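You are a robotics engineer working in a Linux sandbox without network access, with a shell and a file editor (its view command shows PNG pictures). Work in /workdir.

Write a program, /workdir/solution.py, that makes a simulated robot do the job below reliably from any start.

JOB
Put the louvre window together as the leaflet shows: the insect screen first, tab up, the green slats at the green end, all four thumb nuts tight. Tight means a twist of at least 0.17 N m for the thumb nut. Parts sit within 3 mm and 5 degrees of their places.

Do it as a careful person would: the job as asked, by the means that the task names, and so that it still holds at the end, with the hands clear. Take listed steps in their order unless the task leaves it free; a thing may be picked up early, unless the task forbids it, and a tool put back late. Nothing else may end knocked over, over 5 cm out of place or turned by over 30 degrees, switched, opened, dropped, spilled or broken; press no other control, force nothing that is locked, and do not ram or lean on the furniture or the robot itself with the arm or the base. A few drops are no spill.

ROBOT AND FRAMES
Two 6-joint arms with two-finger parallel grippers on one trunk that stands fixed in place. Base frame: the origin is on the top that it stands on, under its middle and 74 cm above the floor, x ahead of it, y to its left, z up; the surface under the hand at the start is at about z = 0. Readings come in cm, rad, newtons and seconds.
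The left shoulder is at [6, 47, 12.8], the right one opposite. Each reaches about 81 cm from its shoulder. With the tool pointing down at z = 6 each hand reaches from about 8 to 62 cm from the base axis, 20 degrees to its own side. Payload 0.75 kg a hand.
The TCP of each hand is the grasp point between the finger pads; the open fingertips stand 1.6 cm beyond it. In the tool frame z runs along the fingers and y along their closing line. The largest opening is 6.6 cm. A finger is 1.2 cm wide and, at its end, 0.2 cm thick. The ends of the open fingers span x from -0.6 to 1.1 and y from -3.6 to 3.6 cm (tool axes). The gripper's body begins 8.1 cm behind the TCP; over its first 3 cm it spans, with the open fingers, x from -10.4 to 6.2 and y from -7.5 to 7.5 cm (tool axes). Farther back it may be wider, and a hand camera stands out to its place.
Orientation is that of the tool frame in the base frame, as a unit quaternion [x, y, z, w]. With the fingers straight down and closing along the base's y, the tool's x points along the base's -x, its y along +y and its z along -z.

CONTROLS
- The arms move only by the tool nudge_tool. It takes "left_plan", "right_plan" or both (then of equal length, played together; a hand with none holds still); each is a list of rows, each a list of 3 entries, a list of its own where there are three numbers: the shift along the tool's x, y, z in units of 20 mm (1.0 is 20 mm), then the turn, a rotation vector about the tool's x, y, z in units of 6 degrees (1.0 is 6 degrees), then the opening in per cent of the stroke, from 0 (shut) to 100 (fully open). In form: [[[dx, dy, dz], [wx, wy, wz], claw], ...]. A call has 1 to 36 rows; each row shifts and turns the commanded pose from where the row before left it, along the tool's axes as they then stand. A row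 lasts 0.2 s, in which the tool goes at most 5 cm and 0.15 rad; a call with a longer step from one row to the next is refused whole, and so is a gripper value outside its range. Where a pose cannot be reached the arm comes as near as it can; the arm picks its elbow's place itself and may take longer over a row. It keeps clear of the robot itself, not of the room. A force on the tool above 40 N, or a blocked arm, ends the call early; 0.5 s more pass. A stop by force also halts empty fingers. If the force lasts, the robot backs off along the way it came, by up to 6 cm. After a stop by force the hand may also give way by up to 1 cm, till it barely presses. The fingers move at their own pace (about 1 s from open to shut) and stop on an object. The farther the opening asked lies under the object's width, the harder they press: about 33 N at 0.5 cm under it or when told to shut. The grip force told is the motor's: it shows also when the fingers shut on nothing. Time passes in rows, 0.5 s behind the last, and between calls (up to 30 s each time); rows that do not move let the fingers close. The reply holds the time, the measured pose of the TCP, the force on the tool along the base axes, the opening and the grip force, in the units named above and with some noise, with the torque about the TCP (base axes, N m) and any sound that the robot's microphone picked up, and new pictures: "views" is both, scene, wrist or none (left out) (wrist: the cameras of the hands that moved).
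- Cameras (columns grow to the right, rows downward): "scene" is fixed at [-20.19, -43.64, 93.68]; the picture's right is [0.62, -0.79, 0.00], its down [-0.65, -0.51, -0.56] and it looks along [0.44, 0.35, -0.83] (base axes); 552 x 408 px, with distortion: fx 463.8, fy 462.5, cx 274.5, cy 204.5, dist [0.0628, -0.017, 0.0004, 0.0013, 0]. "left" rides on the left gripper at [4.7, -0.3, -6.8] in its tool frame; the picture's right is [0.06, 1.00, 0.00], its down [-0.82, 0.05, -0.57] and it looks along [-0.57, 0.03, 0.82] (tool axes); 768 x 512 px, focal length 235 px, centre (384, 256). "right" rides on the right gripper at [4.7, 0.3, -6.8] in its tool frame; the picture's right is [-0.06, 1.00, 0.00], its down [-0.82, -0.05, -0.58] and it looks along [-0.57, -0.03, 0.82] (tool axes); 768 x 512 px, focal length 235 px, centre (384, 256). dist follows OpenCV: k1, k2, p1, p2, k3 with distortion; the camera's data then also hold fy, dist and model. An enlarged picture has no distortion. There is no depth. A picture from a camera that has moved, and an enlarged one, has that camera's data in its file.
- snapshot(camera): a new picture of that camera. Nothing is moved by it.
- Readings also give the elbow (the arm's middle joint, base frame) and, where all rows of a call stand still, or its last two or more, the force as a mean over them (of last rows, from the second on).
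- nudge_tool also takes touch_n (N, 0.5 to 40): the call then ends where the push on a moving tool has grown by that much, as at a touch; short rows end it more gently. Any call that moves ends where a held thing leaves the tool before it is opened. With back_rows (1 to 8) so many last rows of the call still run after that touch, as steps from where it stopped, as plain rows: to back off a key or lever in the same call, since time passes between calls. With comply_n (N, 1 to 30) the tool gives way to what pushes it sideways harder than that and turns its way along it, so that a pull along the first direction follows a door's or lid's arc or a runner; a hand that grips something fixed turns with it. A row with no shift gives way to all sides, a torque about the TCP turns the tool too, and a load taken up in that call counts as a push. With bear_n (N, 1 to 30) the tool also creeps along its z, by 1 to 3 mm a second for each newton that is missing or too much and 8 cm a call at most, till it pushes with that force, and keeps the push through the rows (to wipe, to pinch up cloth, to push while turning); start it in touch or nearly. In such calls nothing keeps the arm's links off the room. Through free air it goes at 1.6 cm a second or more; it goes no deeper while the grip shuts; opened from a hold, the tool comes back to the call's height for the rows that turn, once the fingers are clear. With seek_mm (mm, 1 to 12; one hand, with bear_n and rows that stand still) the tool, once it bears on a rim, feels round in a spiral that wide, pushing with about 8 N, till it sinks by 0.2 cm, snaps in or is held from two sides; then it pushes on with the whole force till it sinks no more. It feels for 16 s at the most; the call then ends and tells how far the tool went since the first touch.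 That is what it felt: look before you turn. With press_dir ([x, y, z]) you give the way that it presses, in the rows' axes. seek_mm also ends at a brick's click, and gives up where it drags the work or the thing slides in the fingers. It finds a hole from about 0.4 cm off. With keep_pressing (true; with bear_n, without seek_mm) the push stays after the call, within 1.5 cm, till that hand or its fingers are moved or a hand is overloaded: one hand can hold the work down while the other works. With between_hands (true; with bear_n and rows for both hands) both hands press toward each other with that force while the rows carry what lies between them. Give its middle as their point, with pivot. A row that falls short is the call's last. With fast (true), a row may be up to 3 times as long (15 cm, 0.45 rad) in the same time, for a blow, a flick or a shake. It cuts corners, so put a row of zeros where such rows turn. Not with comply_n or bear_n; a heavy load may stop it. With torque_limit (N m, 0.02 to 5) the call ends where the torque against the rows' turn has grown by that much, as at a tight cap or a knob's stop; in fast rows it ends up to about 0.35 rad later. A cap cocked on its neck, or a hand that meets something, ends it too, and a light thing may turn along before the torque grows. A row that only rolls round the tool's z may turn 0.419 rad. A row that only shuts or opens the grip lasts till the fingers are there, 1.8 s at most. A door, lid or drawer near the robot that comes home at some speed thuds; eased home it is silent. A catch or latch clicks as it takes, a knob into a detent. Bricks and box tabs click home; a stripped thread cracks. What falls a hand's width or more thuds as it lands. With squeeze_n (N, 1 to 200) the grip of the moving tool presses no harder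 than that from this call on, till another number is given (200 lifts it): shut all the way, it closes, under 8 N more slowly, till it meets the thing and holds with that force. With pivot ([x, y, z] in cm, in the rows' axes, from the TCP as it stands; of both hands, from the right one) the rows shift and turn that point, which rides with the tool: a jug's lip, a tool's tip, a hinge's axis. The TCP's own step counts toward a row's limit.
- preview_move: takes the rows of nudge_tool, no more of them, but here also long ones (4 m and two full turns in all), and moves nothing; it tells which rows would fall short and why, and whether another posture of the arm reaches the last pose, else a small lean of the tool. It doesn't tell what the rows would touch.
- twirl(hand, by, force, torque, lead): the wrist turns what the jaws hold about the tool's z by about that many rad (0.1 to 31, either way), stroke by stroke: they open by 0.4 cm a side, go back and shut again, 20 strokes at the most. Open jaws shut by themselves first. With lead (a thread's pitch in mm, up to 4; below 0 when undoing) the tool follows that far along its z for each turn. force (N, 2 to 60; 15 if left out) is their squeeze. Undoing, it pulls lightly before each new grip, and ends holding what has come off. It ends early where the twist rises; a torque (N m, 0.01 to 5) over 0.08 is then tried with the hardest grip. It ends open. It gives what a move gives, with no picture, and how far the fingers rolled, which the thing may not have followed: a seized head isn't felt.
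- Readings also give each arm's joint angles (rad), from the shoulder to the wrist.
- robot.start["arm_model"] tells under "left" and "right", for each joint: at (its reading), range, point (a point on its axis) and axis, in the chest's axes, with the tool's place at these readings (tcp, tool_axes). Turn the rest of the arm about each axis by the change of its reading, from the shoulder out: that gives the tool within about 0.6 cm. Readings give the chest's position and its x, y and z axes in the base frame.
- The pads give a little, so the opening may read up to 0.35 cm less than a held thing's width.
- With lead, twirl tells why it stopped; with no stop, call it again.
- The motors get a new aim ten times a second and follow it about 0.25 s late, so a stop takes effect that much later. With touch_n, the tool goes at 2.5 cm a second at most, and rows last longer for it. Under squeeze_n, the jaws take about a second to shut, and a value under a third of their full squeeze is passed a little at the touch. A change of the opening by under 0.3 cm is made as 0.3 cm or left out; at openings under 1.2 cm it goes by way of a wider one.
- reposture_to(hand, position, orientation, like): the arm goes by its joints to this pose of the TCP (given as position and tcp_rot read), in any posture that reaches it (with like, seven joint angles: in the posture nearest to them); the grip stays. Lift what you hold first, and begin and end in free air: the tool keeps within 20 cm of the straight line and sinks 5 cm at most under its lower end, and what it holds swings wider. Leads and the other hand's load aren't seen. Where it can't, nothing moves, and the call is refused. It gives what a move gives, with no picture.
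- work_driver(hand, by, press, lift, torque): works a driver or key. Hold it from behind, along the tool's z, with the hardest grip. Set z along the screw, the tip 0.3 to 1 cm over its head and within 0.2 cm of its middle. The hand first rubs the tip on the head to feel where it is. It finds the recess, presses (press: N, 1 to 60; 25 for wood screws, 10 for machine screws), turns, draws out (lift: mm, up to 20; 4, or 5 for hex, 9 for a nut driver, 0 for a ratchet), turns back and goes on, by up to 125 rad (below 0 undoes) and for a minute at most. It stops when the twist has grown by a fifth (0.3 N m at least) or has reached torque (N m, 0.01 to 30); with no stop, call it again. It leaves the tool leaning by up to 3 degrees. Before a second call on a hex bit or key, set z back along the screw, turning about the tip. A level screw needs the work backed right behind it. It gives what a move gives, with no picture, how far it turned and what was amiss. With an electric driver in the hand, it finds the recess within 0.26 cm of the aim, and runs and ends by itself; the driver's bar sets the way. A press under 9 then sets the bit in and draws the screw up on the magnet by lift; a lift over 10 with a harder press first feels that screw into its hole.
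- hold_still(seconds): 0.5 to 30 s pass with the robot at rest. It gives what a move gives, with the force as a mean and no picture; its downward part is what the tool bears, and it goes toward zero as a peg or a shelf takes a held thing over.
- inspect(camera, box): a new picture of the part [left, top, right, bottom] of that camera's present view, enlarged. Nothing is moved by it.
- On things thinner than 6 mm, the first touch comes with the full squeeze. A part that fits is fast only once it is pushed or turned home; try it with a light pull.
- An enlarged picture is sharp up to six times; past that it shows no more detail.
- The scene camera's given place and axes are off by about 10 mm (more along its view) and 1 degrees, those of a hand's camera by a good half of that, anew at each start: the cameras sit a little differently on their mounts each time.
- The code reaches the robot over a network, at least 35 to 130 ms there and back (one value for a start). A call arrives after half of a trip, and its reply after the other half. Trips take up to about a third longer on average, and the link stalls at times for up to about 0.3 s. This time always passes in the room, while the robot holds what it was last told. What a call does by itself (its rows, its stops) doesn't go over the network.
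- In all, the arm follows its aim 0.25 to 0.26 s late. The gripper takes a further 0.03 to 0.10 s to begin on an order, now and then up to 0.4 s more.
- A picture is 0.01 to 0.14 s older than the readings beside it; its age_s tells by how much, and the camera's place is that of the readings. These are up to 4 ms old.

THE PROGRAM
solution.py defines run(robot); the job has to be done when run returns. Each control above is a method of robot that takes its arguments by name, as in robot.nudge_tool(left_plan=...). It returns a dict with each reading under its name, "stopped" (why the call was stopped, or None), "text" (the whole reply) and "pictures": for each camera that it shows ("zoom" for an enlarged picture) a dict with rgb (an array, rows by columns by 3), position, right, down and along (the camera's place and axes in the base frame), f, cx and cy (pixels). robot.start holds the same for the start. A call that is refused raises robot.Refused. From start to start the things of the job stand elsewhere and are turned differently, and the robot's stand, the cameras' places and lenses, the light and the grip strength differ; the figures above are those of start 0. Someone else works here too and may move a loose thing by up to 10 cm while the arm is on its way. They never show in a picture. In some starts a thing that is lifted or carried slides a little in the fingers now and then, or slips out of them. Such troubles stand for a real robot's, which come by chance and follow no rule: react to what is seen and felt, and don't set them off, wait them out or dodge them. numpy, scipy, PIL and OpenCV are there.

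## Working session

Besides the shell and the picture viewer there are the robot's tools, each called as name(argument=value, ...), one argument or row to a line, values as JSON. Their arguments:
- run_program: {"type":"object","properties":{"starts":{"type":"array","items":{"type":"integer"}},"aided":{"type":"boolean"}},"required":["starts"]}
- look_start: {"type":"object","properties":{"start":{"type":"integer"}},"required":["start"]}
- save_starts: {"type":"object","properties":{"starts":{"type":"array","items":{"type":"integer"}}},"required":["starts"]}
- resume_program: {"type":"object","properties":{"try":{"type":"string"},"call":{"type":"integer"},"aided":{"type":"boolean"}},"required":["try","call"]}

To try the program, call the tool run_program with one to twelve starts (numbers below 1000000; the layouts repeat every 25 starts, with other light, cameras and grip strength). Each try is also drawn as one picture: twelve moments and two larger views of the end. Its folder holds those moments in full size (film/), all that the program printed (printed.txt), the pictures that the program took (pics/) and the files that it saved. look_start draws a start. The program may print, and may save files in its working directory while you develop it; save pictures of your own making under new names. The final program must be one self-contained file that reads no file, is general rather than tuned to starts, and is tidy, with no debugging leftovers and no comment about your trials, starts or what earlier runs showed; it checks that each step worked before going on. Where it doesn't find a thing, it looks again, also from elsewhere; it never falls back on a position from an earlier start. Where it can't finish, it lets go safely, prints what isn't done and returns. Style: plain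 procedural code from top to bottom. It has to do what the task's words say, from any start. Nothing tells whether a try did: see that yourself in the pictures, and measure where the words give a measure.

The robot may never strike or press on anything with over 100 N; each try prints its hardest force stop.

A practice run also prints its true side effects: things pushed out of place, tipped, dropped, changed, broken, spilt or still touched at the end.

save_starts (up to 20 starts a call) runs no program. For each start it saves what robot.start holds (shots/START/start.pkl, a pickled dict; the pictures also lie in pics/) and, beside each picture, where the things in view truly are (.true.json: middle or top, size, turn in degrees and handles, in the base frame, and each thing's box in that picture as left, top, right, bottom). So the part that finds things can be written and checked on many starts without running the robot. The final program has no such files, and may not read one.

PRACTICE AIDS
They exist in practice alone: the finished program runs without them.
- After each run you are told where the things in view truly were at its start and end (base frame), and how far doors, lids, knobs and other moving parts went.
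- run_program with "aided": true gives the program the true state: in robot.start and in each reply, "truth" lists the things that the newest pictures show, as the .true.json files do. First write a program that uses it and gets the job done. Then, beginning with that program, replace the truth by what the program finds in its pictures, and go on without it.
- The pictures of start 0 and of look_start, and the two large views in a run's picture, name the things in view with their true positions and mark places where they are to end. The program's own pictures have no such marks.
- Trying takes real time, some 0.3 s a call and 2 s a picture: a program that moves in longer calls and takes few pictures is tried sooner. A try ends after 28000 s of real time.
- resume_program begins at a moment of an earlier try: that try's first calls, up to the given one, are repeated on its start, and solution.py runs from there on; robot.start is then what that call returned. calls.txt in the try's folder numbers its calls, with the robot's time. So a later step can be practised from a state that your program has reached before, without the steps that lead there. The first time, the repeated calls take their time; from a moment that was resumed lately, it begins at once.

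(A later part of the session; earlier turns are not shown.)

run_program(
  starts=[0],
  aided=true,
)

```text
start 0: the program ran to its end; ended at 1 s after 8 calls; force stops 0; side effects: none; picture: runs/004_start0/film.png
truly, at the start (base frame, cm): louvre frame middle [33.8, -4.6, 4.4], turned -90.0 degrees; insect screen middle [32.8, -26.6, 1.0], turned -87.0 degrees; white slat middle [19.1, 20.6, 3.3], turned -93.0 degrees; white slat middle [27.5, 20.2, 3.3], turned -93.0 degrees; white slat middle [31.7, 20.0, 3.3], turned -93.0 degrees; white slat middle [40.1, 19.6, 3.3], turned -93.0 degrees; green slat middle [23.3, 20.4, 3.3], turned -93.0 degrees; green slat middle [35.9, 19.8, 3.3], turned -93.0 degrees; cover strip middle [33.5, -40.0, 1.6], turned -96.0 degrees; cover strip middle [32.9, -46.2, 1.6], turned -96.0 degrees; thumb nut middle [11.8, 23.3, 0.8], turned -134.0 degrees; thumb nut middle [38.9, 38.7, 0.8], turned -74.0 degrees; thumb nut middle [33.8, 36.3, 0.8], turned -80.0 degrees; thumb nut middle [50.6, 24.6, 0.8], turned -155.0 degrees; slat board middle [29.6, 20.1, 0.9], turned -93.0 degrees; leaflet middle [62.9, -14.0, 13.3], turned -93.0 degrees
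truly, at the end (base frame, cm): louvre frame middle [33.8, -4.6, 4.4], turned -90.0 degrees; insect screen middle [32.8, -26.6, 1.0], turned -87.0 degrees; white slat middle [19.1, 20.6, 3.3], turned -93.0 degrees; white slat middle [27.5, 20.2, 3.3], turned -93.0 degrees; white slat middle [31.7, 20.0, 3.3], turned -93.0 degrees; white slat middle [40.1, 19.6, 3.3], turned -93.0 degrees; green slat middle [23.3, 20.4, 3.3], turned -93.0 degrees; green slat middle [35.9, 19.8, 3.3], turned -93.0 degrees; cover strip middle [33.5, -40.0, 1.6], turned -96.0 degrees; cover strip middle [32.9, -46.2, 1.6], turned -96.0 degrees; thumb nut middle [11.8, 23.3, 0.8], turned -134.0 degrees; thumb nut middle [38.9, 38.7, 0.8], turned -74.0 degrees; thumb nut middle [33.8, 36.3, 0.8], turned -80.0 degrees; thumb nut middle [50.6, 24.6, 0.8], turned -155.0 degrees; slat board middle [29.6, 20.1, 0.9], turned -93.0 degrees; leaflet middle [62.9, -14.0, 13.3], turned -93.0 degrees
: [62.9, -14.0, 13.3], 'size': [42.0, 19.3, 26.5], 'yaw': -93.0, 'tilt': 0, 'foot_top_z': [0.0, 26.5]}]
2.07 times; it has an f, cx and cy of its own {'position': array([-20.19, -43.64,  93.68]), 'right': array([ 0.6173, -0.7867,  0.    ]), 'down': array([-0.6511, -0.5109, -0.5613]), 'along': array([ 0.4416,  0.3465, -0.8276]), 'f': 961.3, 'cx': -15.4, 'cy': 419.9, 'age_s': 0.035, 'rgb': (411, 552, 3)}
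3.34 times; it has an f, cx and cy of its own {'position': array([29.68, -8.59, 30.74]), 'right': array([ 0.0571,  0.9983, -0.0121]), 'down': array([ 0.8227, -0.0401,  0.5671]), 'along': array([ 0.5657, -0.0423, -0.8235]), 'f': 783.2, 'cx': 313.9, 'cy': 33.9, 'age_s': 0.035, 'rgb': (512, 768, 3)}
2.74 times; it has an f, cx and cy of its own {'position': array([29.69, -8.58, 30.74]), 'right': array([ 0.0571,  0.9983, -0.0115]), 'down': array([ 0.8224, -0.0404,  0.5674]), 'along': array([ 0.566 , -0.0419, -0.8233]), 'f': 643.4, 'cx': 395.0, 'cy': -190.2, 'age_s': 0.035, 'rgb': (512, 768, 3)}
2.93 times; it has an f, cx and cy of its own {'position': array([-20.19, -43.64,  93.68]), 'right': array([ 0.6173, -0.7867,  0.    ]), 'down': array([-0.6511, -0.5109, -0.5613]), 'along': array([ 0.4416,  0.3465, -0.8276]), 'f': 1359.9, 'cx': 216.3, 'cy': 277.0, 'age_s': 0.036, 'rgb': (411, 552, 3)}
3.58 times; it has an f, cx and cy of its own {'position': array([-20.19, -43.64,  93.68]), 'right': array([ 0.6173, -0.7867,  0.    ]), 'down': array([-0.6511, -0.5109, -0.5613]), 'along': array([ 0.4416,  0.3465, -0.8276]), 'f': 1659.6, 'cx': 487.9, 'cy': 426.9, 'age_s': 0.037, 'rgb': (411, 552, 3)}
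1.90 times; it has an f, cx and cy of its own {'position': array([29.7 , -8.57, 30.72]), 'right': array([ 0.0571,  0.9983, -0.0105]), 'down': array([ 0.822, -0.041,  0.568]), 'along': array([ 0.5666, -0.0411, -0.8229]), 'f': 444.8, 'cx': 277.8, 'cy': 485.5, 'age_s': 0.046, 'rgb': (512, 768, 3)}
1.97 times; it has an f, cx and cy of its own {'position': array([29.7 , -8.57, 30.72]), 'right': array([ 0.0571,  0.9983, -0.0105]), 'down': array([ 0.822, -0.041,  0.568]), 'along': array([ 0.5666, -0.0411, -0.8229]), 'f': 461.9, 'cx': 756.2, 'cy': 504.1, 'age_s': 0.046, 'rgb': (512, 768, 3)}
5.12 times; it has an f, cx and cy of its own {'position': array([30.67, 22.12, 30.97]), 'right': array([-0.0606,  0.9981,  0.0061]), 'down': array([0.8225, 0.0466, 0.5669]), 'along': array([ 0.5655,  0.0394, -0.8238]), 'f': 1200.9, 'cx': -133.1, 'cy': 696.3, 'age_s': 0.039, 'rgb': (512, 768, 3)}
```

```bash
cd /workdir; ls -R runs/004_start0; cat runs/004_start0/calls.txt; head -c 3000 runs/004_start0/printed.txt
```

```text
runs/004_start0:
calls.txt
film
film.png
pics
printed.txt
solution.py

runs/004_start0/film:
00_0s.png
01_0s.png
02_0s.png
03_0s.png
04_0s.png
05_0s.png
06_1s.png
07_1s.png
08_1s.png
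09_1s.png
10_1s.png
11_1s.png

runs/004_start0/pics:
000_left.json
000_left.png
000_right.json
000_right.png
000_scene.json
000_scene.png
001_zoom.json
001_zoom.png
002_zoom.json
002_zoom.png
003_zoom.json
003_zoom.png
004_zoom.json
004_zoom.png
005_zoom.json
005_zoom.png
006_zoom.json
006_zoom.png
007_zoom.json
007_zoom.png
008_zoom.json
008_zoom.png
1 0.1 s inspect
2 0.2 s inspect
3 0.3 s inspect
4 0.4 s inspect
5 0.5 s inspect
6 0.6 s inspect
7 0.7 s inspect
8 0.8 s inspect
[{'name': 'louvre frame', 'centre': [33.8, -4.6, 4.4], 'size': [22.0, 26.6, 8.8], 'yaw': -90.0, 'tilt': 0, 'foot_top_z': [0.0, 8.8]}, {'name': 'insect screen', 'centre': [32.8, -26.6, 1.0], 'size': [15.7, 24.7, 1.9], 'yaw': -87.0, 'tilt': 0, 'foot_top_z': [0.0, 1.9]}, {'name': 'white slat', 'centre': [19.1, 20.6, 3.3], 'size': [17.4, 0.3, 5.6], 'yaw': -93.0, 'tilt': 0, 'foot_top_z': [0.5, 6.1]}, {'name': 'white slat', 'centre': [27.5, 20.2, 3.3], 'size': [17.4, 0.3, 5.6], 'yaw': -93.0, 'tilt': 0, 'foot_top_z': [0.5, 6.1]}, {'name': 'white slat', 'centre': [31.7, 20.0, 3.3], 'size': [17.4, 0.3, 5.6], 'yaw': -93.0, 'tilt': 0, 'foot_top_z': [0.5, 6.1]}, {'name': 'white slat', 'centre': [40.1, 19.6, 3.3], 'size': [17.4, 0.3, 5.6], 'yaw': -93.0, 'tilt': 0, 'foot_top_z': [0.5, 6.1]}, {'name': 'green slat', 'centre': [23.3, 20.4, 3.3], 'size': [17.4, 0.3, 5.6], 'yaw': -93.0, 'tilt': 0, 'foot_top_z': [0.5, 6.1]}, {'name': 'green slat', 'centre': [35.9, 19.8, 3.3], 'size': [17.4, 0.3, 5.6], 'yaw': -93.0, 'tilt': 0, 'foot_top_z': [0.5, 6.1]}, {'name': 'cover strip', 'centre': [33.5, -40.0, 1.6], 'size': [3.1, 26.6, 0.8], 'yaw': -96.0, 'tilt': 0, 'foot_top_z': [1.2, 2.0]}, {'name': 'cover strip', 'centre': [32.9, -46.2, 1.6], 'size': [3.1, 26.6, 0.8], 'yaw': -96.0, 'tilt': 0, 'foot_top_z': [1.2, 2.0]}, {'name':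 'thumb nut', 'centre': [11.8, 23.3, 0.8], 'size': [2.5, 2.5, 1.6], 'yaw': -134.0, 'tilt': 0, 'foot_top_z': [0.0, 1.6]}, {'name': 'thumb nut', 'centre': [38.9, 38.7, 0.8], 'size': [2.5, 2.5, 1.6], 'yaw': -74.0, 'tilt': 0, 'foot_top_z': [0.0, 1.6]}, {'name': 'thumb nut', 'centre': [33.8, 36.3, 0.8], 'size': [2.5, 2.5, 1.6], 'yaw': -80.0, 'tilt': 0, 'foot_top_z': [0.0, 1.6]}, {'name': 'thumb nut', 'centre': [50.6, 24.6, 0.8], 'size': [2.5, 2.5, 1.6], 'yaw': -155.0, 'tilt': 0, 'foot_top_z': [0.0, 1.6]}, {'name': 'slat board', 'centre': [29.6, 20.1, 0.9], 'size': [19.4, 24.4, 1.8], 'yaw': -93.0, 'tilt': 0, 'foot_top_z': [0.0, 1.8]}, {'name': 'leaflet', 'centre': [62.9, -14.0, 13.3], 'size': [42.0, 19.3, 26.5], 'yaw': -93.0, 'tilt': 0, 'foot_top_z': [0.0, 26.5]}]
2.07 times; it has an f, cx and cy of its own {'position': array([-20.19, -43.64,  93.68]), 'right': array([ 0.6173, -0.7867,  0.    ]), 'down': array([-0.6511, -0.5109, -0.5613]), 'along': array([ 0.4416,  0.3465, -0.8276]), 'f': 961.3, 'cx': -15.4, 'cy': 419.9, 'age_s': 0.035, 'rgb': (411, 552, 3)}
3.34 times; it has an f, cx and cy of its own {'position': array([29.68, -8.59, 30.74]), 'right': array([ 0.0571,  0.9983, -0.0121]), 'down': array([ 0.8227, -0.0401,  0.5671]), 'along': array([ 0.5657, -0.0423, -0.8235]), 'f': 783.2, 'cx': 313.9, 'cy': 33.9, 'age_s': 0.035, 'rgb': (512, 768, 3)}
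2.74 times; it has an f, cx and cy of its own {'position': array([29.69, -8.58, 30.74]), 'right': array([ 0.0571,  0.9983, -0.0115]), 'down': array([ 0.8224, -0.0404,  0.5674]), 'along': array([ 0.566 , -0.0419, -0.8233]), 'f': 643.4, 'cx': 395.0, 'cy': -190.2, 'age_s': 0.035, 'rgb': (512, 768, 3)}
2.93 times
```

View /workdir/runs/004_start0/film.png

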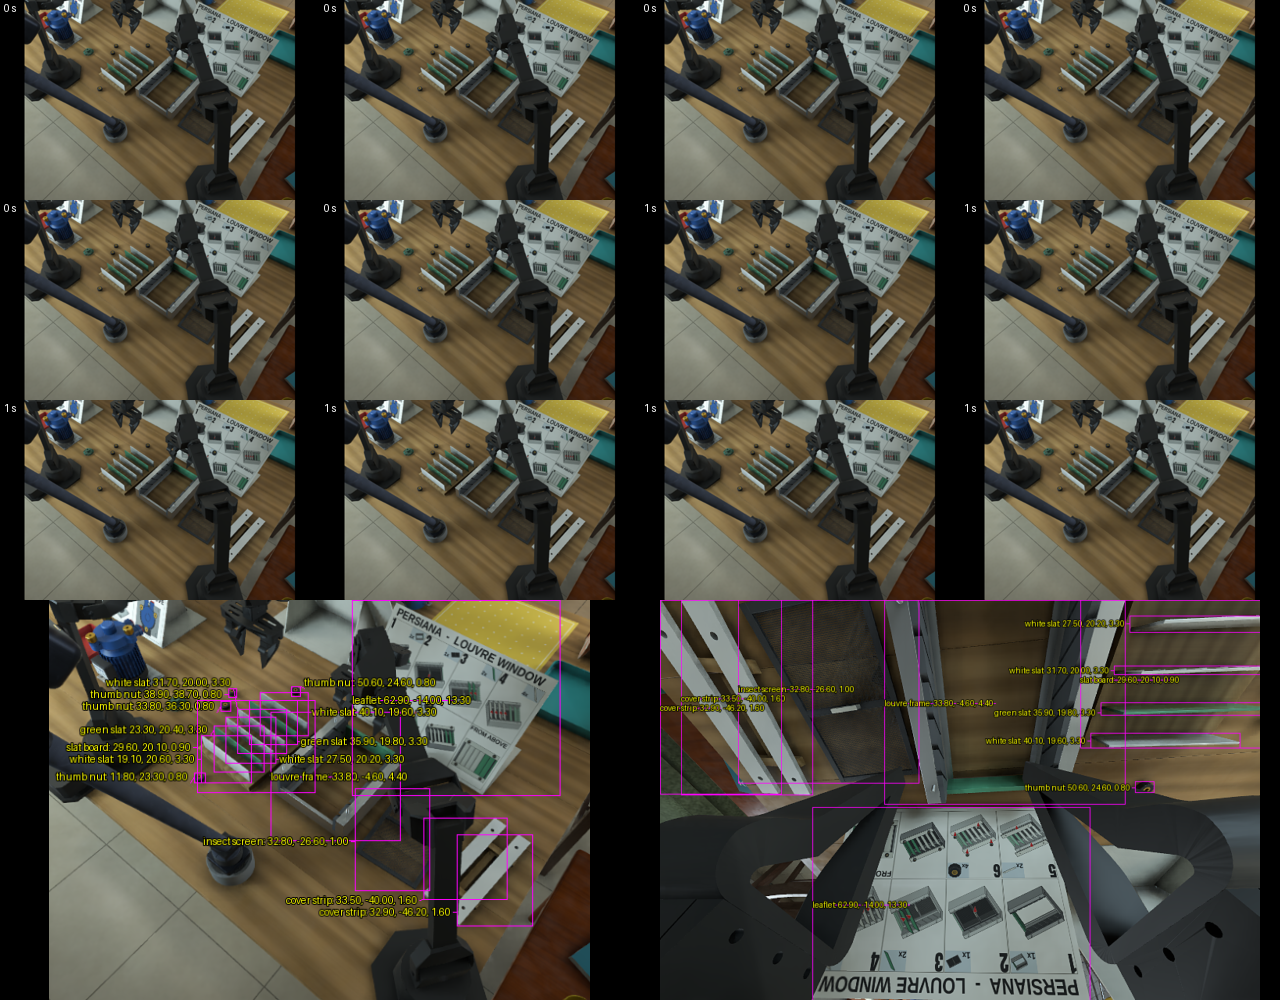

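```bash
cd /workdir; cat > mont.py <<'E'
import sys,cv2,numpy as np
# usage: mont.py out cols scale [rot] files...
def mont(files,out,cols=2,scale=1.0,rot=False,label=True):
    ims=[]
    for f in files:
        im=cv2.imread(f) if isinstance(f,str) else f
        if rot: im=im[::-1,::-1].copy()
        im=cv2.resize(im,None,fx=scale,fy=scale,interpolation=cv2.INTER_AREA if scale<1 else cv2.INTER_CUBIC)
        if label and isinstance(f,str): cv2.putText(im,'/'.join(f.split('/')[-3:]).replace('pics/',''),(4,14),0,0.45,(0,255,255),1)
        ims.append(im)
    h=max(i.shape[0] for i in ims);w=max(i.shape[1] for i in ims)
    rows=(len(ims)+cols-1)//cols
    M=np.zeros((rows*h,cols*w,3),np.uint8)
    for k,i in enumerate(ims): M[k//cols*h:k//cols*h+i.shape[0],k%cols*w:k%cols*w+i.shape[1]]=i
    cv2.imwrite(out,M)
if __name__=='__main__':
    a=sys.argv[1:]
    rot=a[3]=='rot'
    mont(a[4:] if rot else a[3:],a[0],int(a[1]),float(a[2]),rot)
E
mkdir -p v; python3 mont.py v/a.png 2 1 rot runs/004_start0/pics/00{2,3,6,7}_zoom.png;  python3 mont.py v/b.png 2 1.3 runs/004_start0/pics/00{1,4,5,8}_zoom.png
```

```text
(no output)
```

View /workdir/v/a.png

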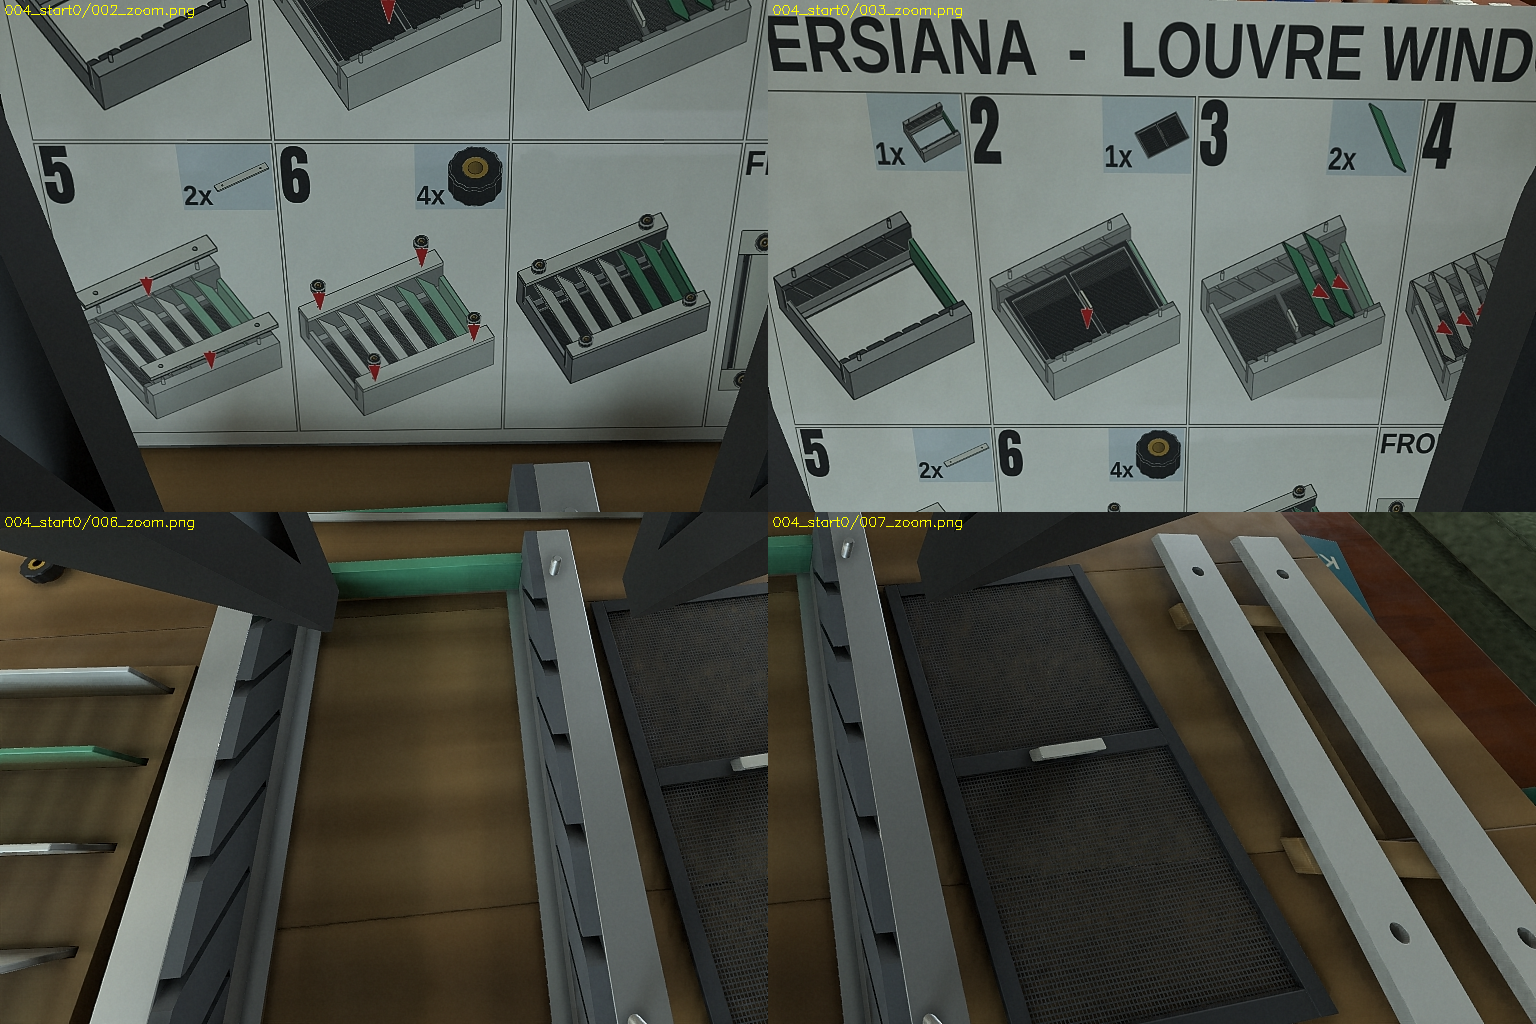

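View /workdir/v/b.png

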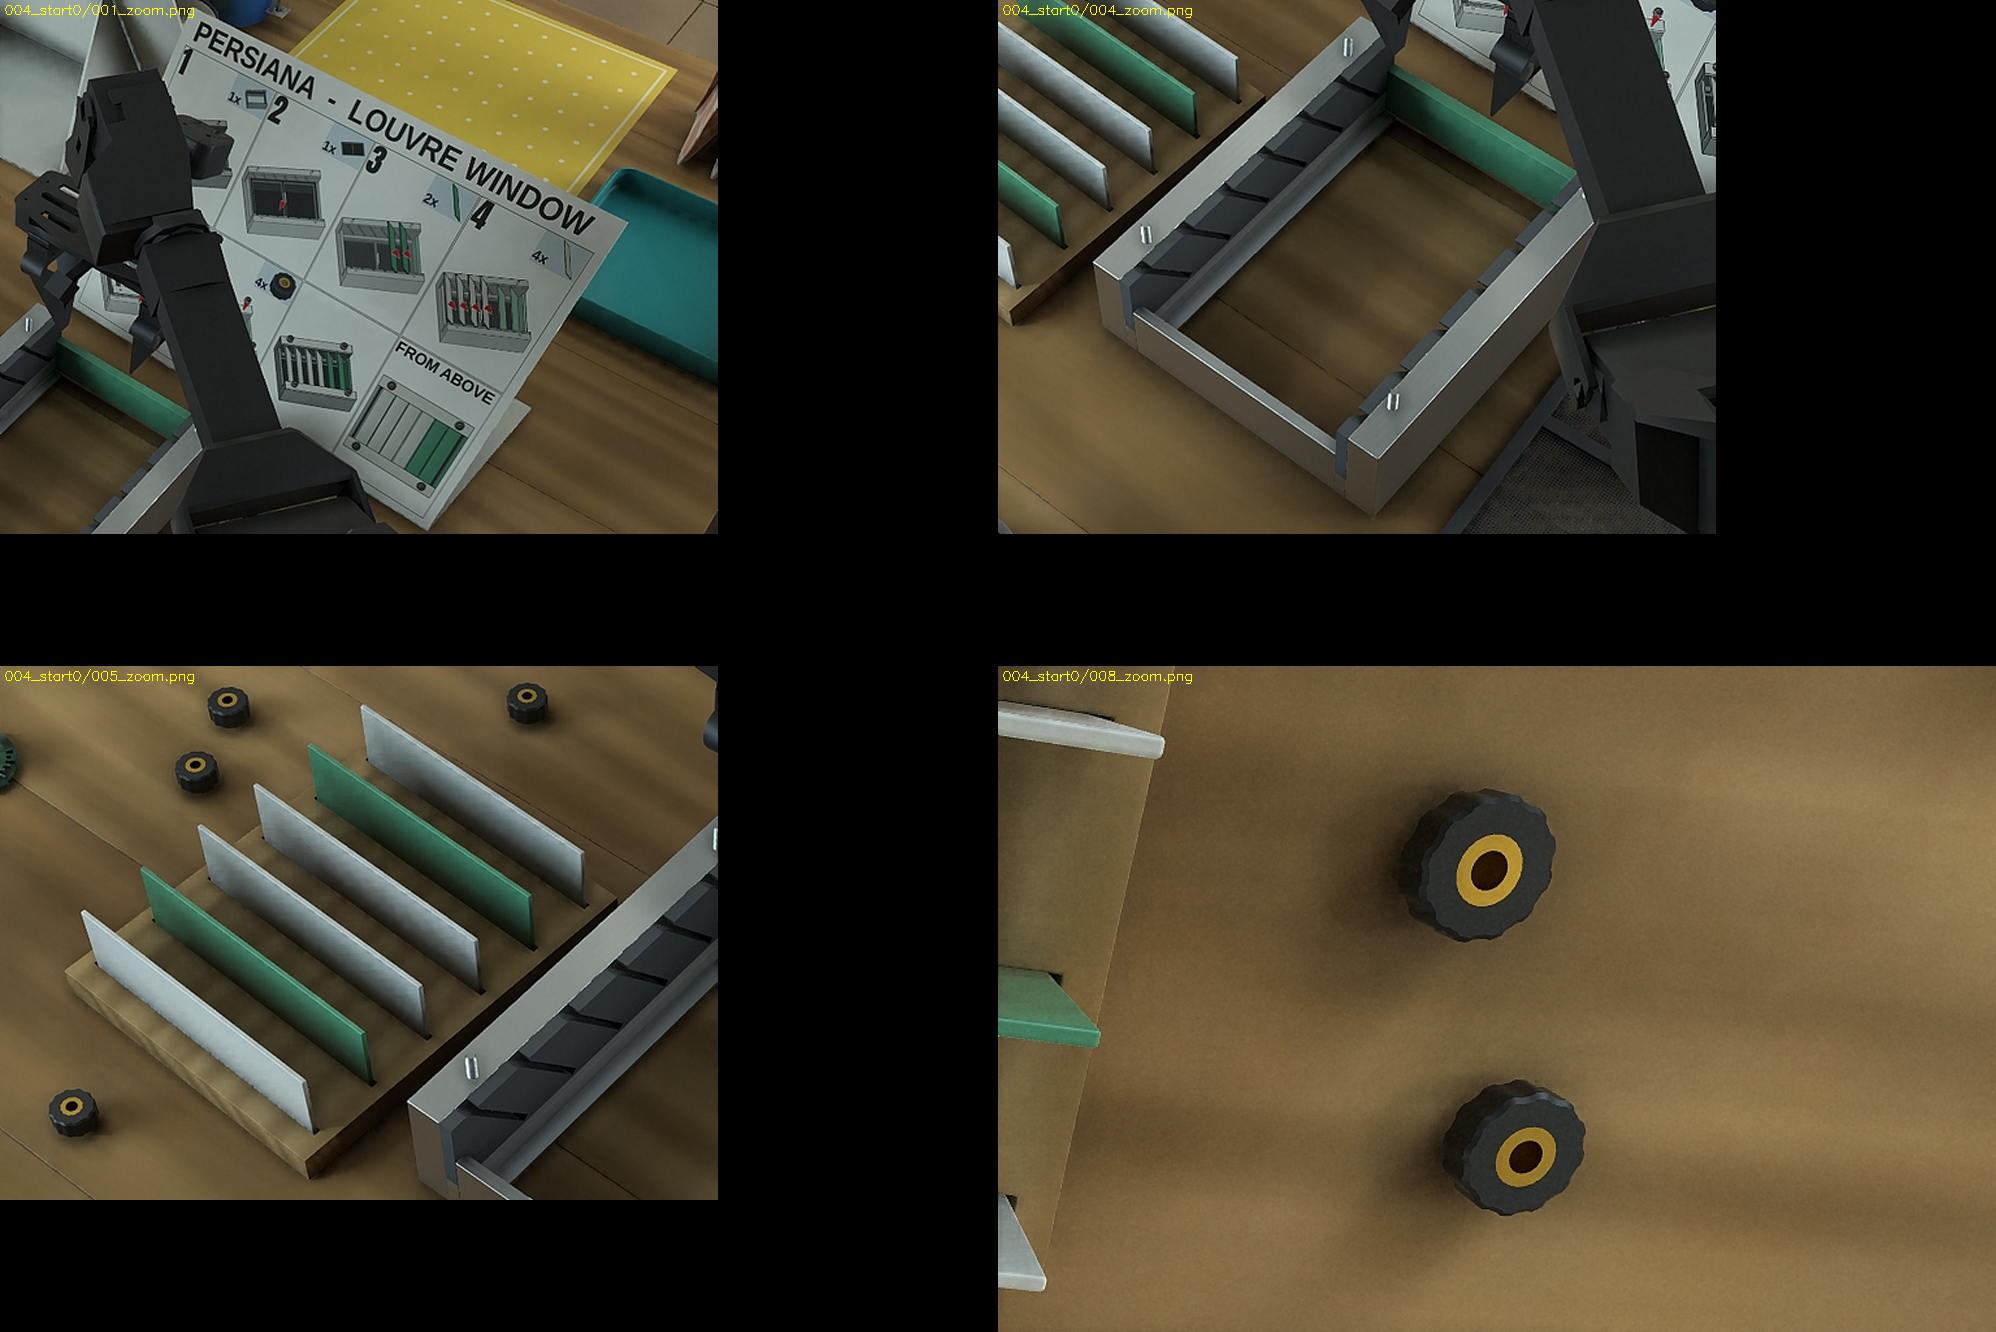

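```bash
cd /workdir; python3 mont.py v/a.png 4 0.6 rot $(for i in $(seq 0 14); do echo shots/$i/pics/000_right.png; done);  python3 mont.py v/b.png 4 0.85 $(for i in $(seq 0 14); do echo shots/$i/pics/000_scene.png; done)
```

```text
(no output)
```

View /workdir/v/a.png

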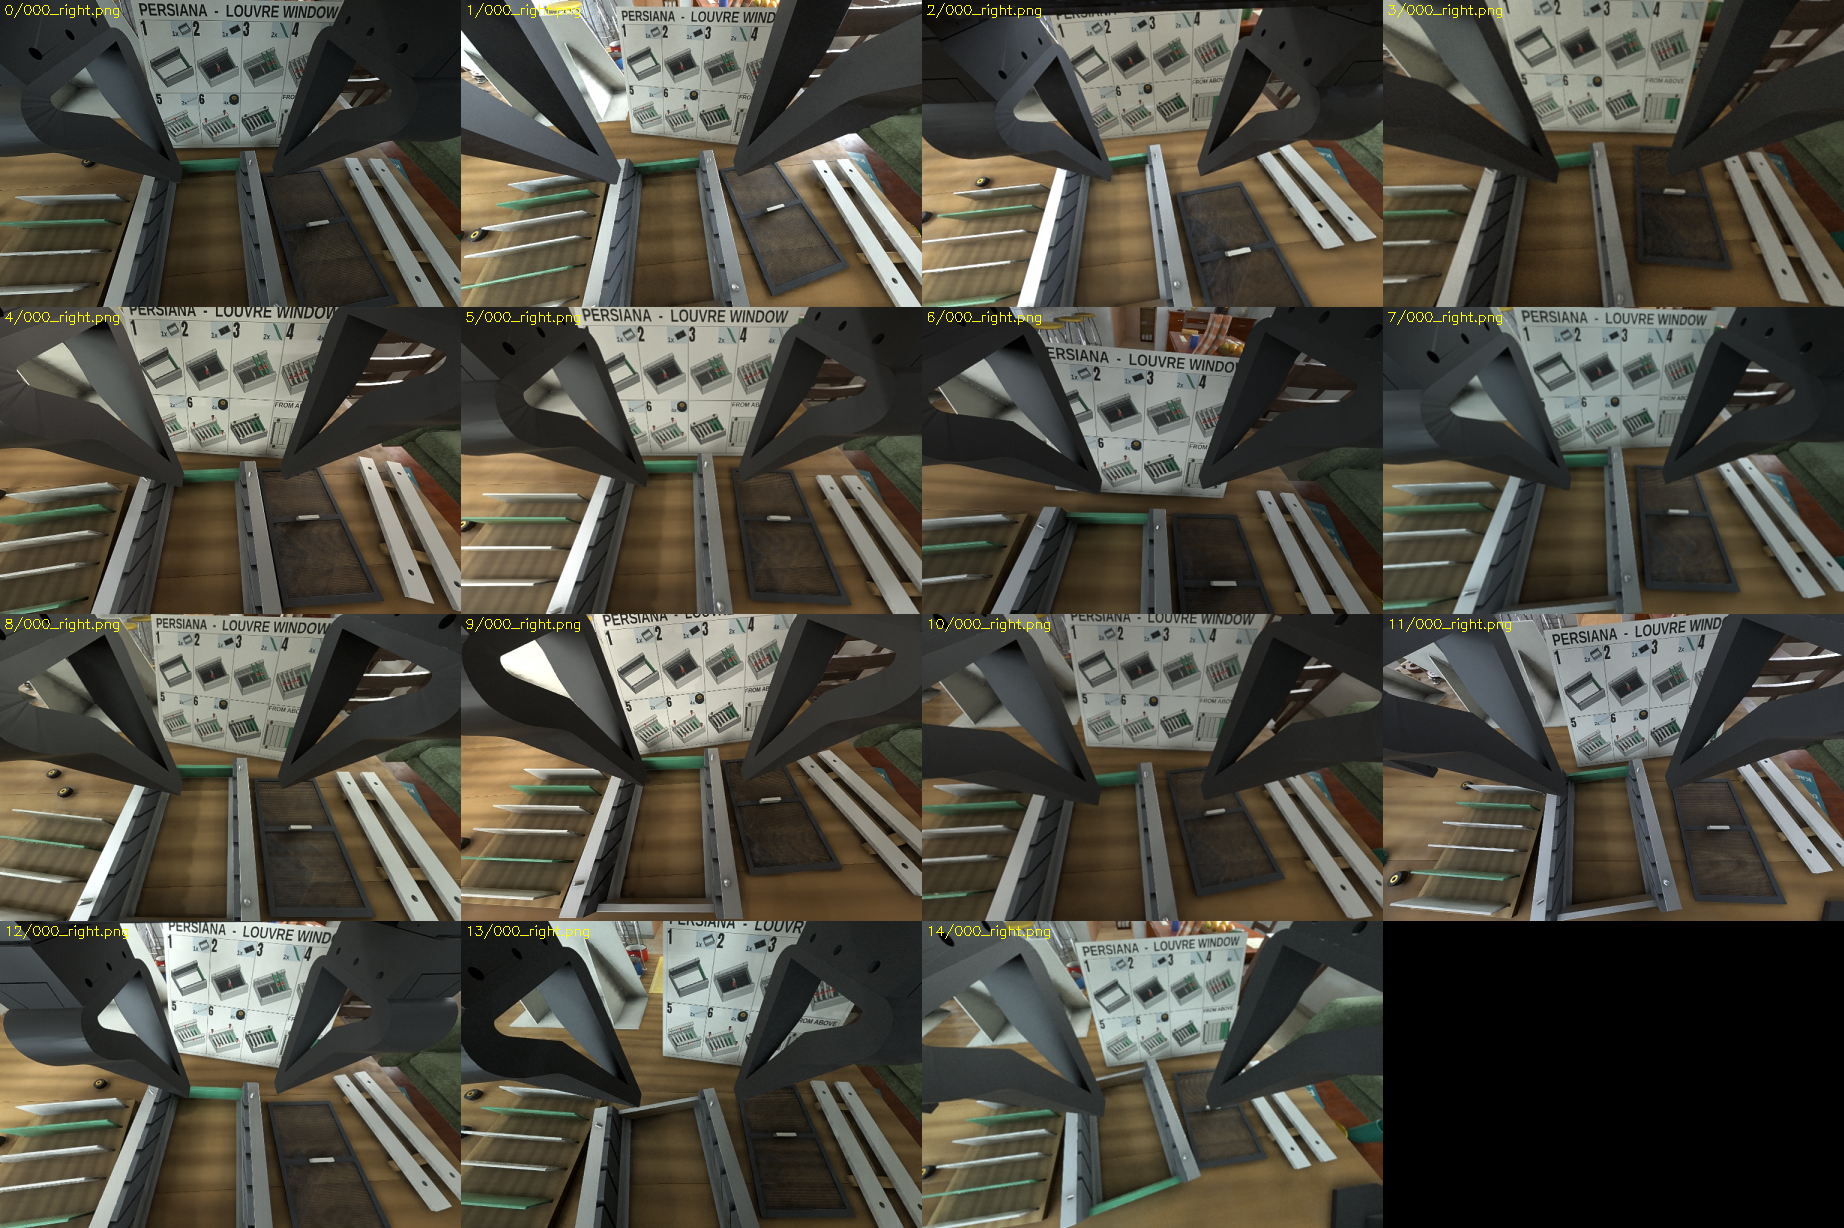

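View /workdir/v/b.png

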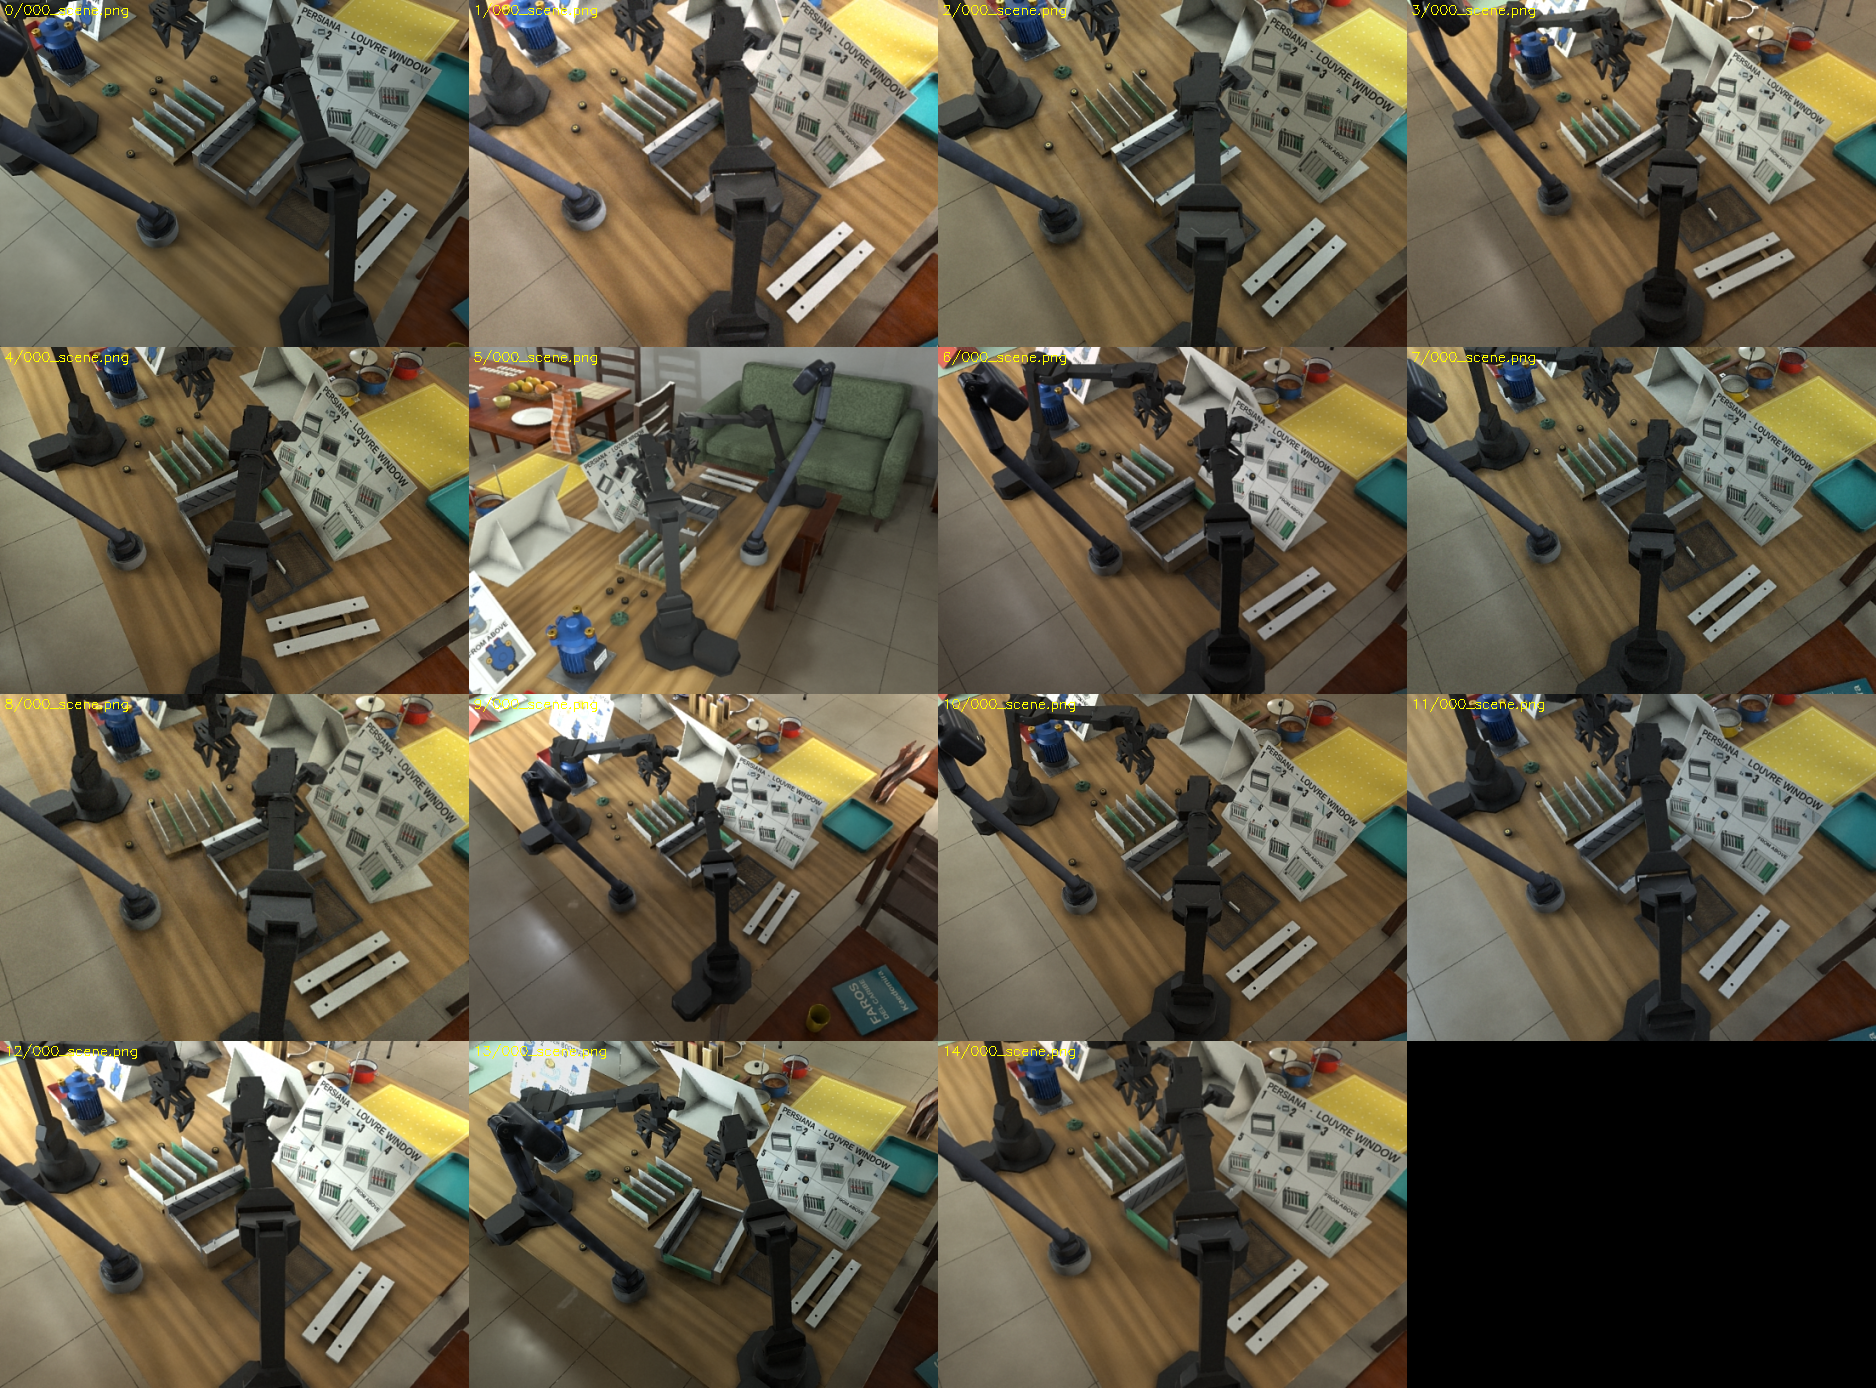

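```bash
cd /workdir; cat > dev0.py <<'E'
import numpy as np, pickle, os, time
from scipy.spatial.transform import Rotation as Rot
np.set_printoptions(precision=2,suppress=True,linewidth=200)
DOWN=np.diag([-1.,1,-1])
def Rz(a): return Rot.from_euler('z',a,degrees=True).as_matrix()
def Ry(a): return Rot.from_euler('y',a,degrees=True).as_matrix()
def Rx(a): return Rot.from_euler('x',a,degrees=True).as_matrix()
def pose(r,h): return np.array(r[h+'_position']),Rot.from_quat(r[h+'_tcp_rot']).as_matrix()
class Arm:
    def __init__(s,robot,h):
        s.robot=robot;s.h=h;s.p,s.R=pose(robot.start,h);s.g=100;s.r=robot.start
    def rows(s,p,R,step=2.5,rstep=0.12,g=None,n=None):
        if g is not None: s.g=g
        rv=Rot.from_matrix(s.R.T@R).as_rotvec()
        n=n or max(1,int(np.ceil(max(np.linalg.norm(p-s.p)/step,np.linalg.norm(rv)/rstep))))
        d=(p-s.p)/n; out=[]; Rc=s.R
        for i in range(n):
            out.append([list(Rc.T@d/2),list(np.degrees(rv/n)/6),s.g]); Rc=Rc@Rot.from_rotvec(rv/n).as_matrix()
        s.p=np.array(p,float);s.R=R
        return out
    def go(s,p,R,views=None,hold=0,step=2.5,g=None,n=None,**k):
        rows=s.rows(np.array(p,float),R,step,g=g,n=n)+[[[0,0,0],[0,0,0],s.g]]*hold
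        while rows:
            kk=dict(k)
            if views and len(rows)<=36: kk['views']=views
            s.r=s.robot.nudge_tool(**{s.h+'_plan':rows[:36]},**kk); rows=rows[36:]
        s.rep()
        return s.r
    def rep(s):
        p,R=pose(s.r,s.h)
        print(s.h,'t',s.r['time'],'cmd',s.p,'err',p-s.p,'rot',np.degrees(Rot.from_matrix(R@s.R.T).as_rotvec()),'F',s.r[s.h+'_ft_force'],'T',s.r[s.h+'_torque'],'w',s.r[s.h+'_width'],s.r['stopped'])
E
cat > solution.py <<'E'
exec(open('/workdir/dev0.py').read())
def run(robot):
    print(os.getcwd())
    L=Arm(robot,'left');Rr=Arm(robot,'right')
    t=time.time()
    for i in range(3):
        Rr.go(Rr.p,Rr.R)
    print(Rr.r['text'], Rr.r.keys())
    p0=Rr.p.copy()
    for d in [(3,0,0),(0,0,0),(0,3,0),(0,0,0),(0,0,3),(0,0,0),(0,0,-3),(0,0,0)]:
        Rr.go(p0+d,DOWN)
    print('small')
    for i in range(1,9): Rr.go(p0+[0.1*i,0,0],DOWN)
    for i in range(7,-5,-1): Rr.go(p0+[0.1*i,0,0],DOWN)
    Rr.go(p0,DOWN)
    for i in range(1,9): Rr.go(p0+[0,0.1*i,0],DOWN)
    for i in range(7,-5,-1): Rr.go(p0+[0,0.1*i,0],DOWN)
    Rr.go(p0,DOWN)
    for i in range(1,9): Rr.go(p0+[0,0,0.1*i],DOWN)
    for i in range(7,-5,-1): Rr.go(p0+[0,0,0.1*i],DOWN)
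    Rr.go(p0,DOWN)
    for i in range(1,9): Rr.go(p0,Rz(.5*i)@DOWN)
    for i in range(1,9): Rr.go(p0,Rx(.5*i)@DOWN)
    Rr.go(p0,DOWN)
    for i in range(4):
        Rr.r=robot.hold_still(seconds=2);Rr.rep()
    print(time.time()-t)
E
```

```text
(no output)
```

run_program(
  starts=[0],
)

```text
start 0: the program ran to its end; ended at 85 s after 95 calls; force stops 0; side effects: none; picture: runs/005_start0/film.png
truly, at the start (base frame, cm): louvre frame middle [33.8, -4.6, 4.4], turned -90.0 degrees; insect screen middle [32.8, -26.6, 1.0], turned -87.0 degrees; white slat middle [19.1, 20.6, 3.3], turned -93.0 degrees; white slat middle [27.5, 20.2, 3.3], turned -93.0 degrees; white slat middle [31.7, 20.0, 3.3], turned -93.0 degrees; white slat middle [40.1, 19.6, 3.3], turned -93.0 degrees; green slat middle [23.3, 20.4, 3.3], turned -93.0 degrees; green slat middle [35.9, 19.8, 3.3], turned -93.0 degrees; cover strip middle [33.5, -40.0, 1.6], turned -96.0 degrees; cover strip middle [32.9, -46.2, 1.6], turned -96.0 degrees; thumb nut middle [11.8, 23.3, 0.8], turned -134.0 degrees; thumb nut middle [38.9, 38.7, 0.8], turned -74.0 degrees; thumb nut middle [33.8, 36.3, 0.8], turned -80.0 degrees; thumb nut middle [50.6, 24.6, 0.8], turned -155.0 degrees; slat board middle [29.6, 20.1, 0.9], turned -93.0 degrees; leaflet middle [62.9, -14.0, 13.3], turned -93.0 degrees
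truly, at the end (base frame, cm): louvre frame middle [33.8, -4.6, 4.4], turned -90.0 degrees; insect screen middle [32.8, -26.6, 1.0], turned -87.0 degrees; white slat middle [19.1, 20.6, 3.3], turned -93.0 degrees; white slat middle [27.5, 20.2, 3.3], turned -93.0 degrees; white slat middle [31.7, 20.0, 3.3], turned -93.0 degrees; white slat middle [40.1, 19.6, 3.3], turned -93.0 degrees; green slat middle [23.3, 20.4, 3.3], turned -93.0 degrees; green slat middle [35.9, 19.8, 3.3], turned -93.0 degrees; cover strip middle [33.5, -40.0, 1.6], turned -96.0 degrees; cover strip middle [32.9, -46.2, 1.6], turned -96.0 degrees; thumb nut middle [11.8, 23.3, 0.8], turned -134.0 degrees; thumb nut middle [38.9, 38.7, 0.8], turned -74.0 degrees; thumb nut middle [33.8, 36.3, 0.8], turned -80.0 degrees; thumb nut middle [50.6, 24.6, 0.8], turned -155.0 degrees; slat board middle [29.6, 20.1, 0.9], turned -93.0 degrees; leaflet middle [62.9, -14.0, 13.3], turned -93.0 degrees
4.2 cmd [34.28 -9.01 23.95] err [ 0.07  0.01 -0.44] rot [-0.35  0.34 -0.17] F [-0.8, -0.1, -1.1] T [-0.01, 0.02, -0.02] w 6.59 None
right t 65.2 cmd [34.28 -9.01 23.95] err [ 0.07  0.   -0.22] rot [-0.24  0.34 -0.44] F [-2.5, -4.4, -2.9] T [0.08, -0.08, -0.04] w 6.59 None
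right t 66.0 cmd [34.28 -9.01 23.95] err [ 0.09  0.01 -0.12] rot [-0.12  0.23 -0.48] F [1.4, 0.5, 2.1] T [-0.09, 0.04, -0.03] w 6.59 None
right t 66.8 cmd [34.28 -9.01 23.95] err [ 0.09  0.05 -0.18] rot [-0.12  0.23 -0.06] F [2.9, 4.1, 2.2] T [-0.11, 0.04, -0.01] w 6.59 None
right t 67.6 cmd [34.28 -9.01 23.95] err [ 0.09  0.05 -0.19] rot [-0.12  0.22 -0.45] F [1.7, 1.9, 1.5] T [-0.06, 0.05, -0.03] w 6.59 None
right t 68.7 cmd [34.28 -9.01 23.95] err [ 0.05  0.13 -0.66] rot [-0.5   0.46  0.35] F [0.5, 2.0, -1.3] T [0.05, -0.01, 0.03] w 6.59 None
right t 69.5 cmd [34.28 -9.01 23.95] err [ 0.07  0.22 -0.82] rot [-0.89  0.46  0.12] F [3.9, 6.4, 3.1] T [-0.12, 0.06, 0.01] w 6.59 None
right t 70.2 cmd [34.28 -9.01 23.95] err [ 0.14  0.2  -0.99] rot [-1.16  0.57  0.01] F [5.1, 6.1, 3.3] T [-0.08, 0.04, -0.07] w 6.59 None
right t 71.0 cmd [34.28 -9.01 23.95] err [ 0.09  0.27 -1.09] rot [-0.97  0.69  0.01] F [4.2, 5.9, 2.7] T [-0.07, 0.03, -0.01] w 6.59 None
right t 71.8 cmd [34.28 -9.01 23.95] err [ 0.08  0.26 -1.09] rot [-1.35  0.69  0.01] F [3.6, 6.6, 2.0] T [-0.1, 0.08, 0.0] w 6.59 None
right t 72.7 cmd [34.28 -9.01 23.95] err [ 0.12  0.24 -1.05] rot [-1.05  0.8  -0.09] F [4.3, 5.5, 3.1] T [-0.1, 0.02, -0.05] w 6.59 None
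right t 73.5 cmd [34.28 -9.01 23.95] err [ 0.13  0.23 -1.04] rot [-1.32  0.58 -0.1 ] F [4.8, 5.9, 2.4] T [-0.09, 0.0, 0.02] w 6.59 None
right t 74.3 cmd [34.28 -9.01 23.95] err [ 0.1   0.27 -1.04] rot [-1.02  0.69 -0.2 ] F [3.8, 5.9, 3.0] T [-0.09, 0.06, 0.03] w 6.59 None
right t 75.1 cmd [34.28 -9.01 23.95] err [-0.01 -0.27  0.44] rot [ 0.69  0.   -0.11] F [-3.4, -4.7, -2.7] T [0.08, 0.01, 0.05] w 6.59 None
right t 77.7 cmd [34.28 -9.01 23.95] err [ 0.01 -0.23  0.48] rot [ 0.57 -0.23 -0.11] F [-2.4, -3.4, -1.5] T [-0.03, 0.05, -0.01] w 6.59 None
right t 80.2 cmd [34.28 -9.01 23.95] err [ 0.01 -0.2   0.49] rot [ 0.57 -0.23 -0.11] F [-2.6, -3.1, -1.6] T [0.01, 0.01, 0.01] w 6.59 None
right t 82.8 cmd [34.28 -9.01 23.95] err [ 0.03 -0.18  0.51] rot [ 0.57 -0.23 -0.11] F [-0.6, -2.5, -1.2] T [0.04, -0.02, 0.04] w 6.59 None
right t 85.4 cmd [34.28 -9.01 23.95] err [ 0.03 -0.16  0.5 ] rot [ 0.57 -0.23 -0.11] F [-1.5, -1.6, -0.9] T [0.01, 0.04, 0.01] w 6.59 None
28.441361665725708
```

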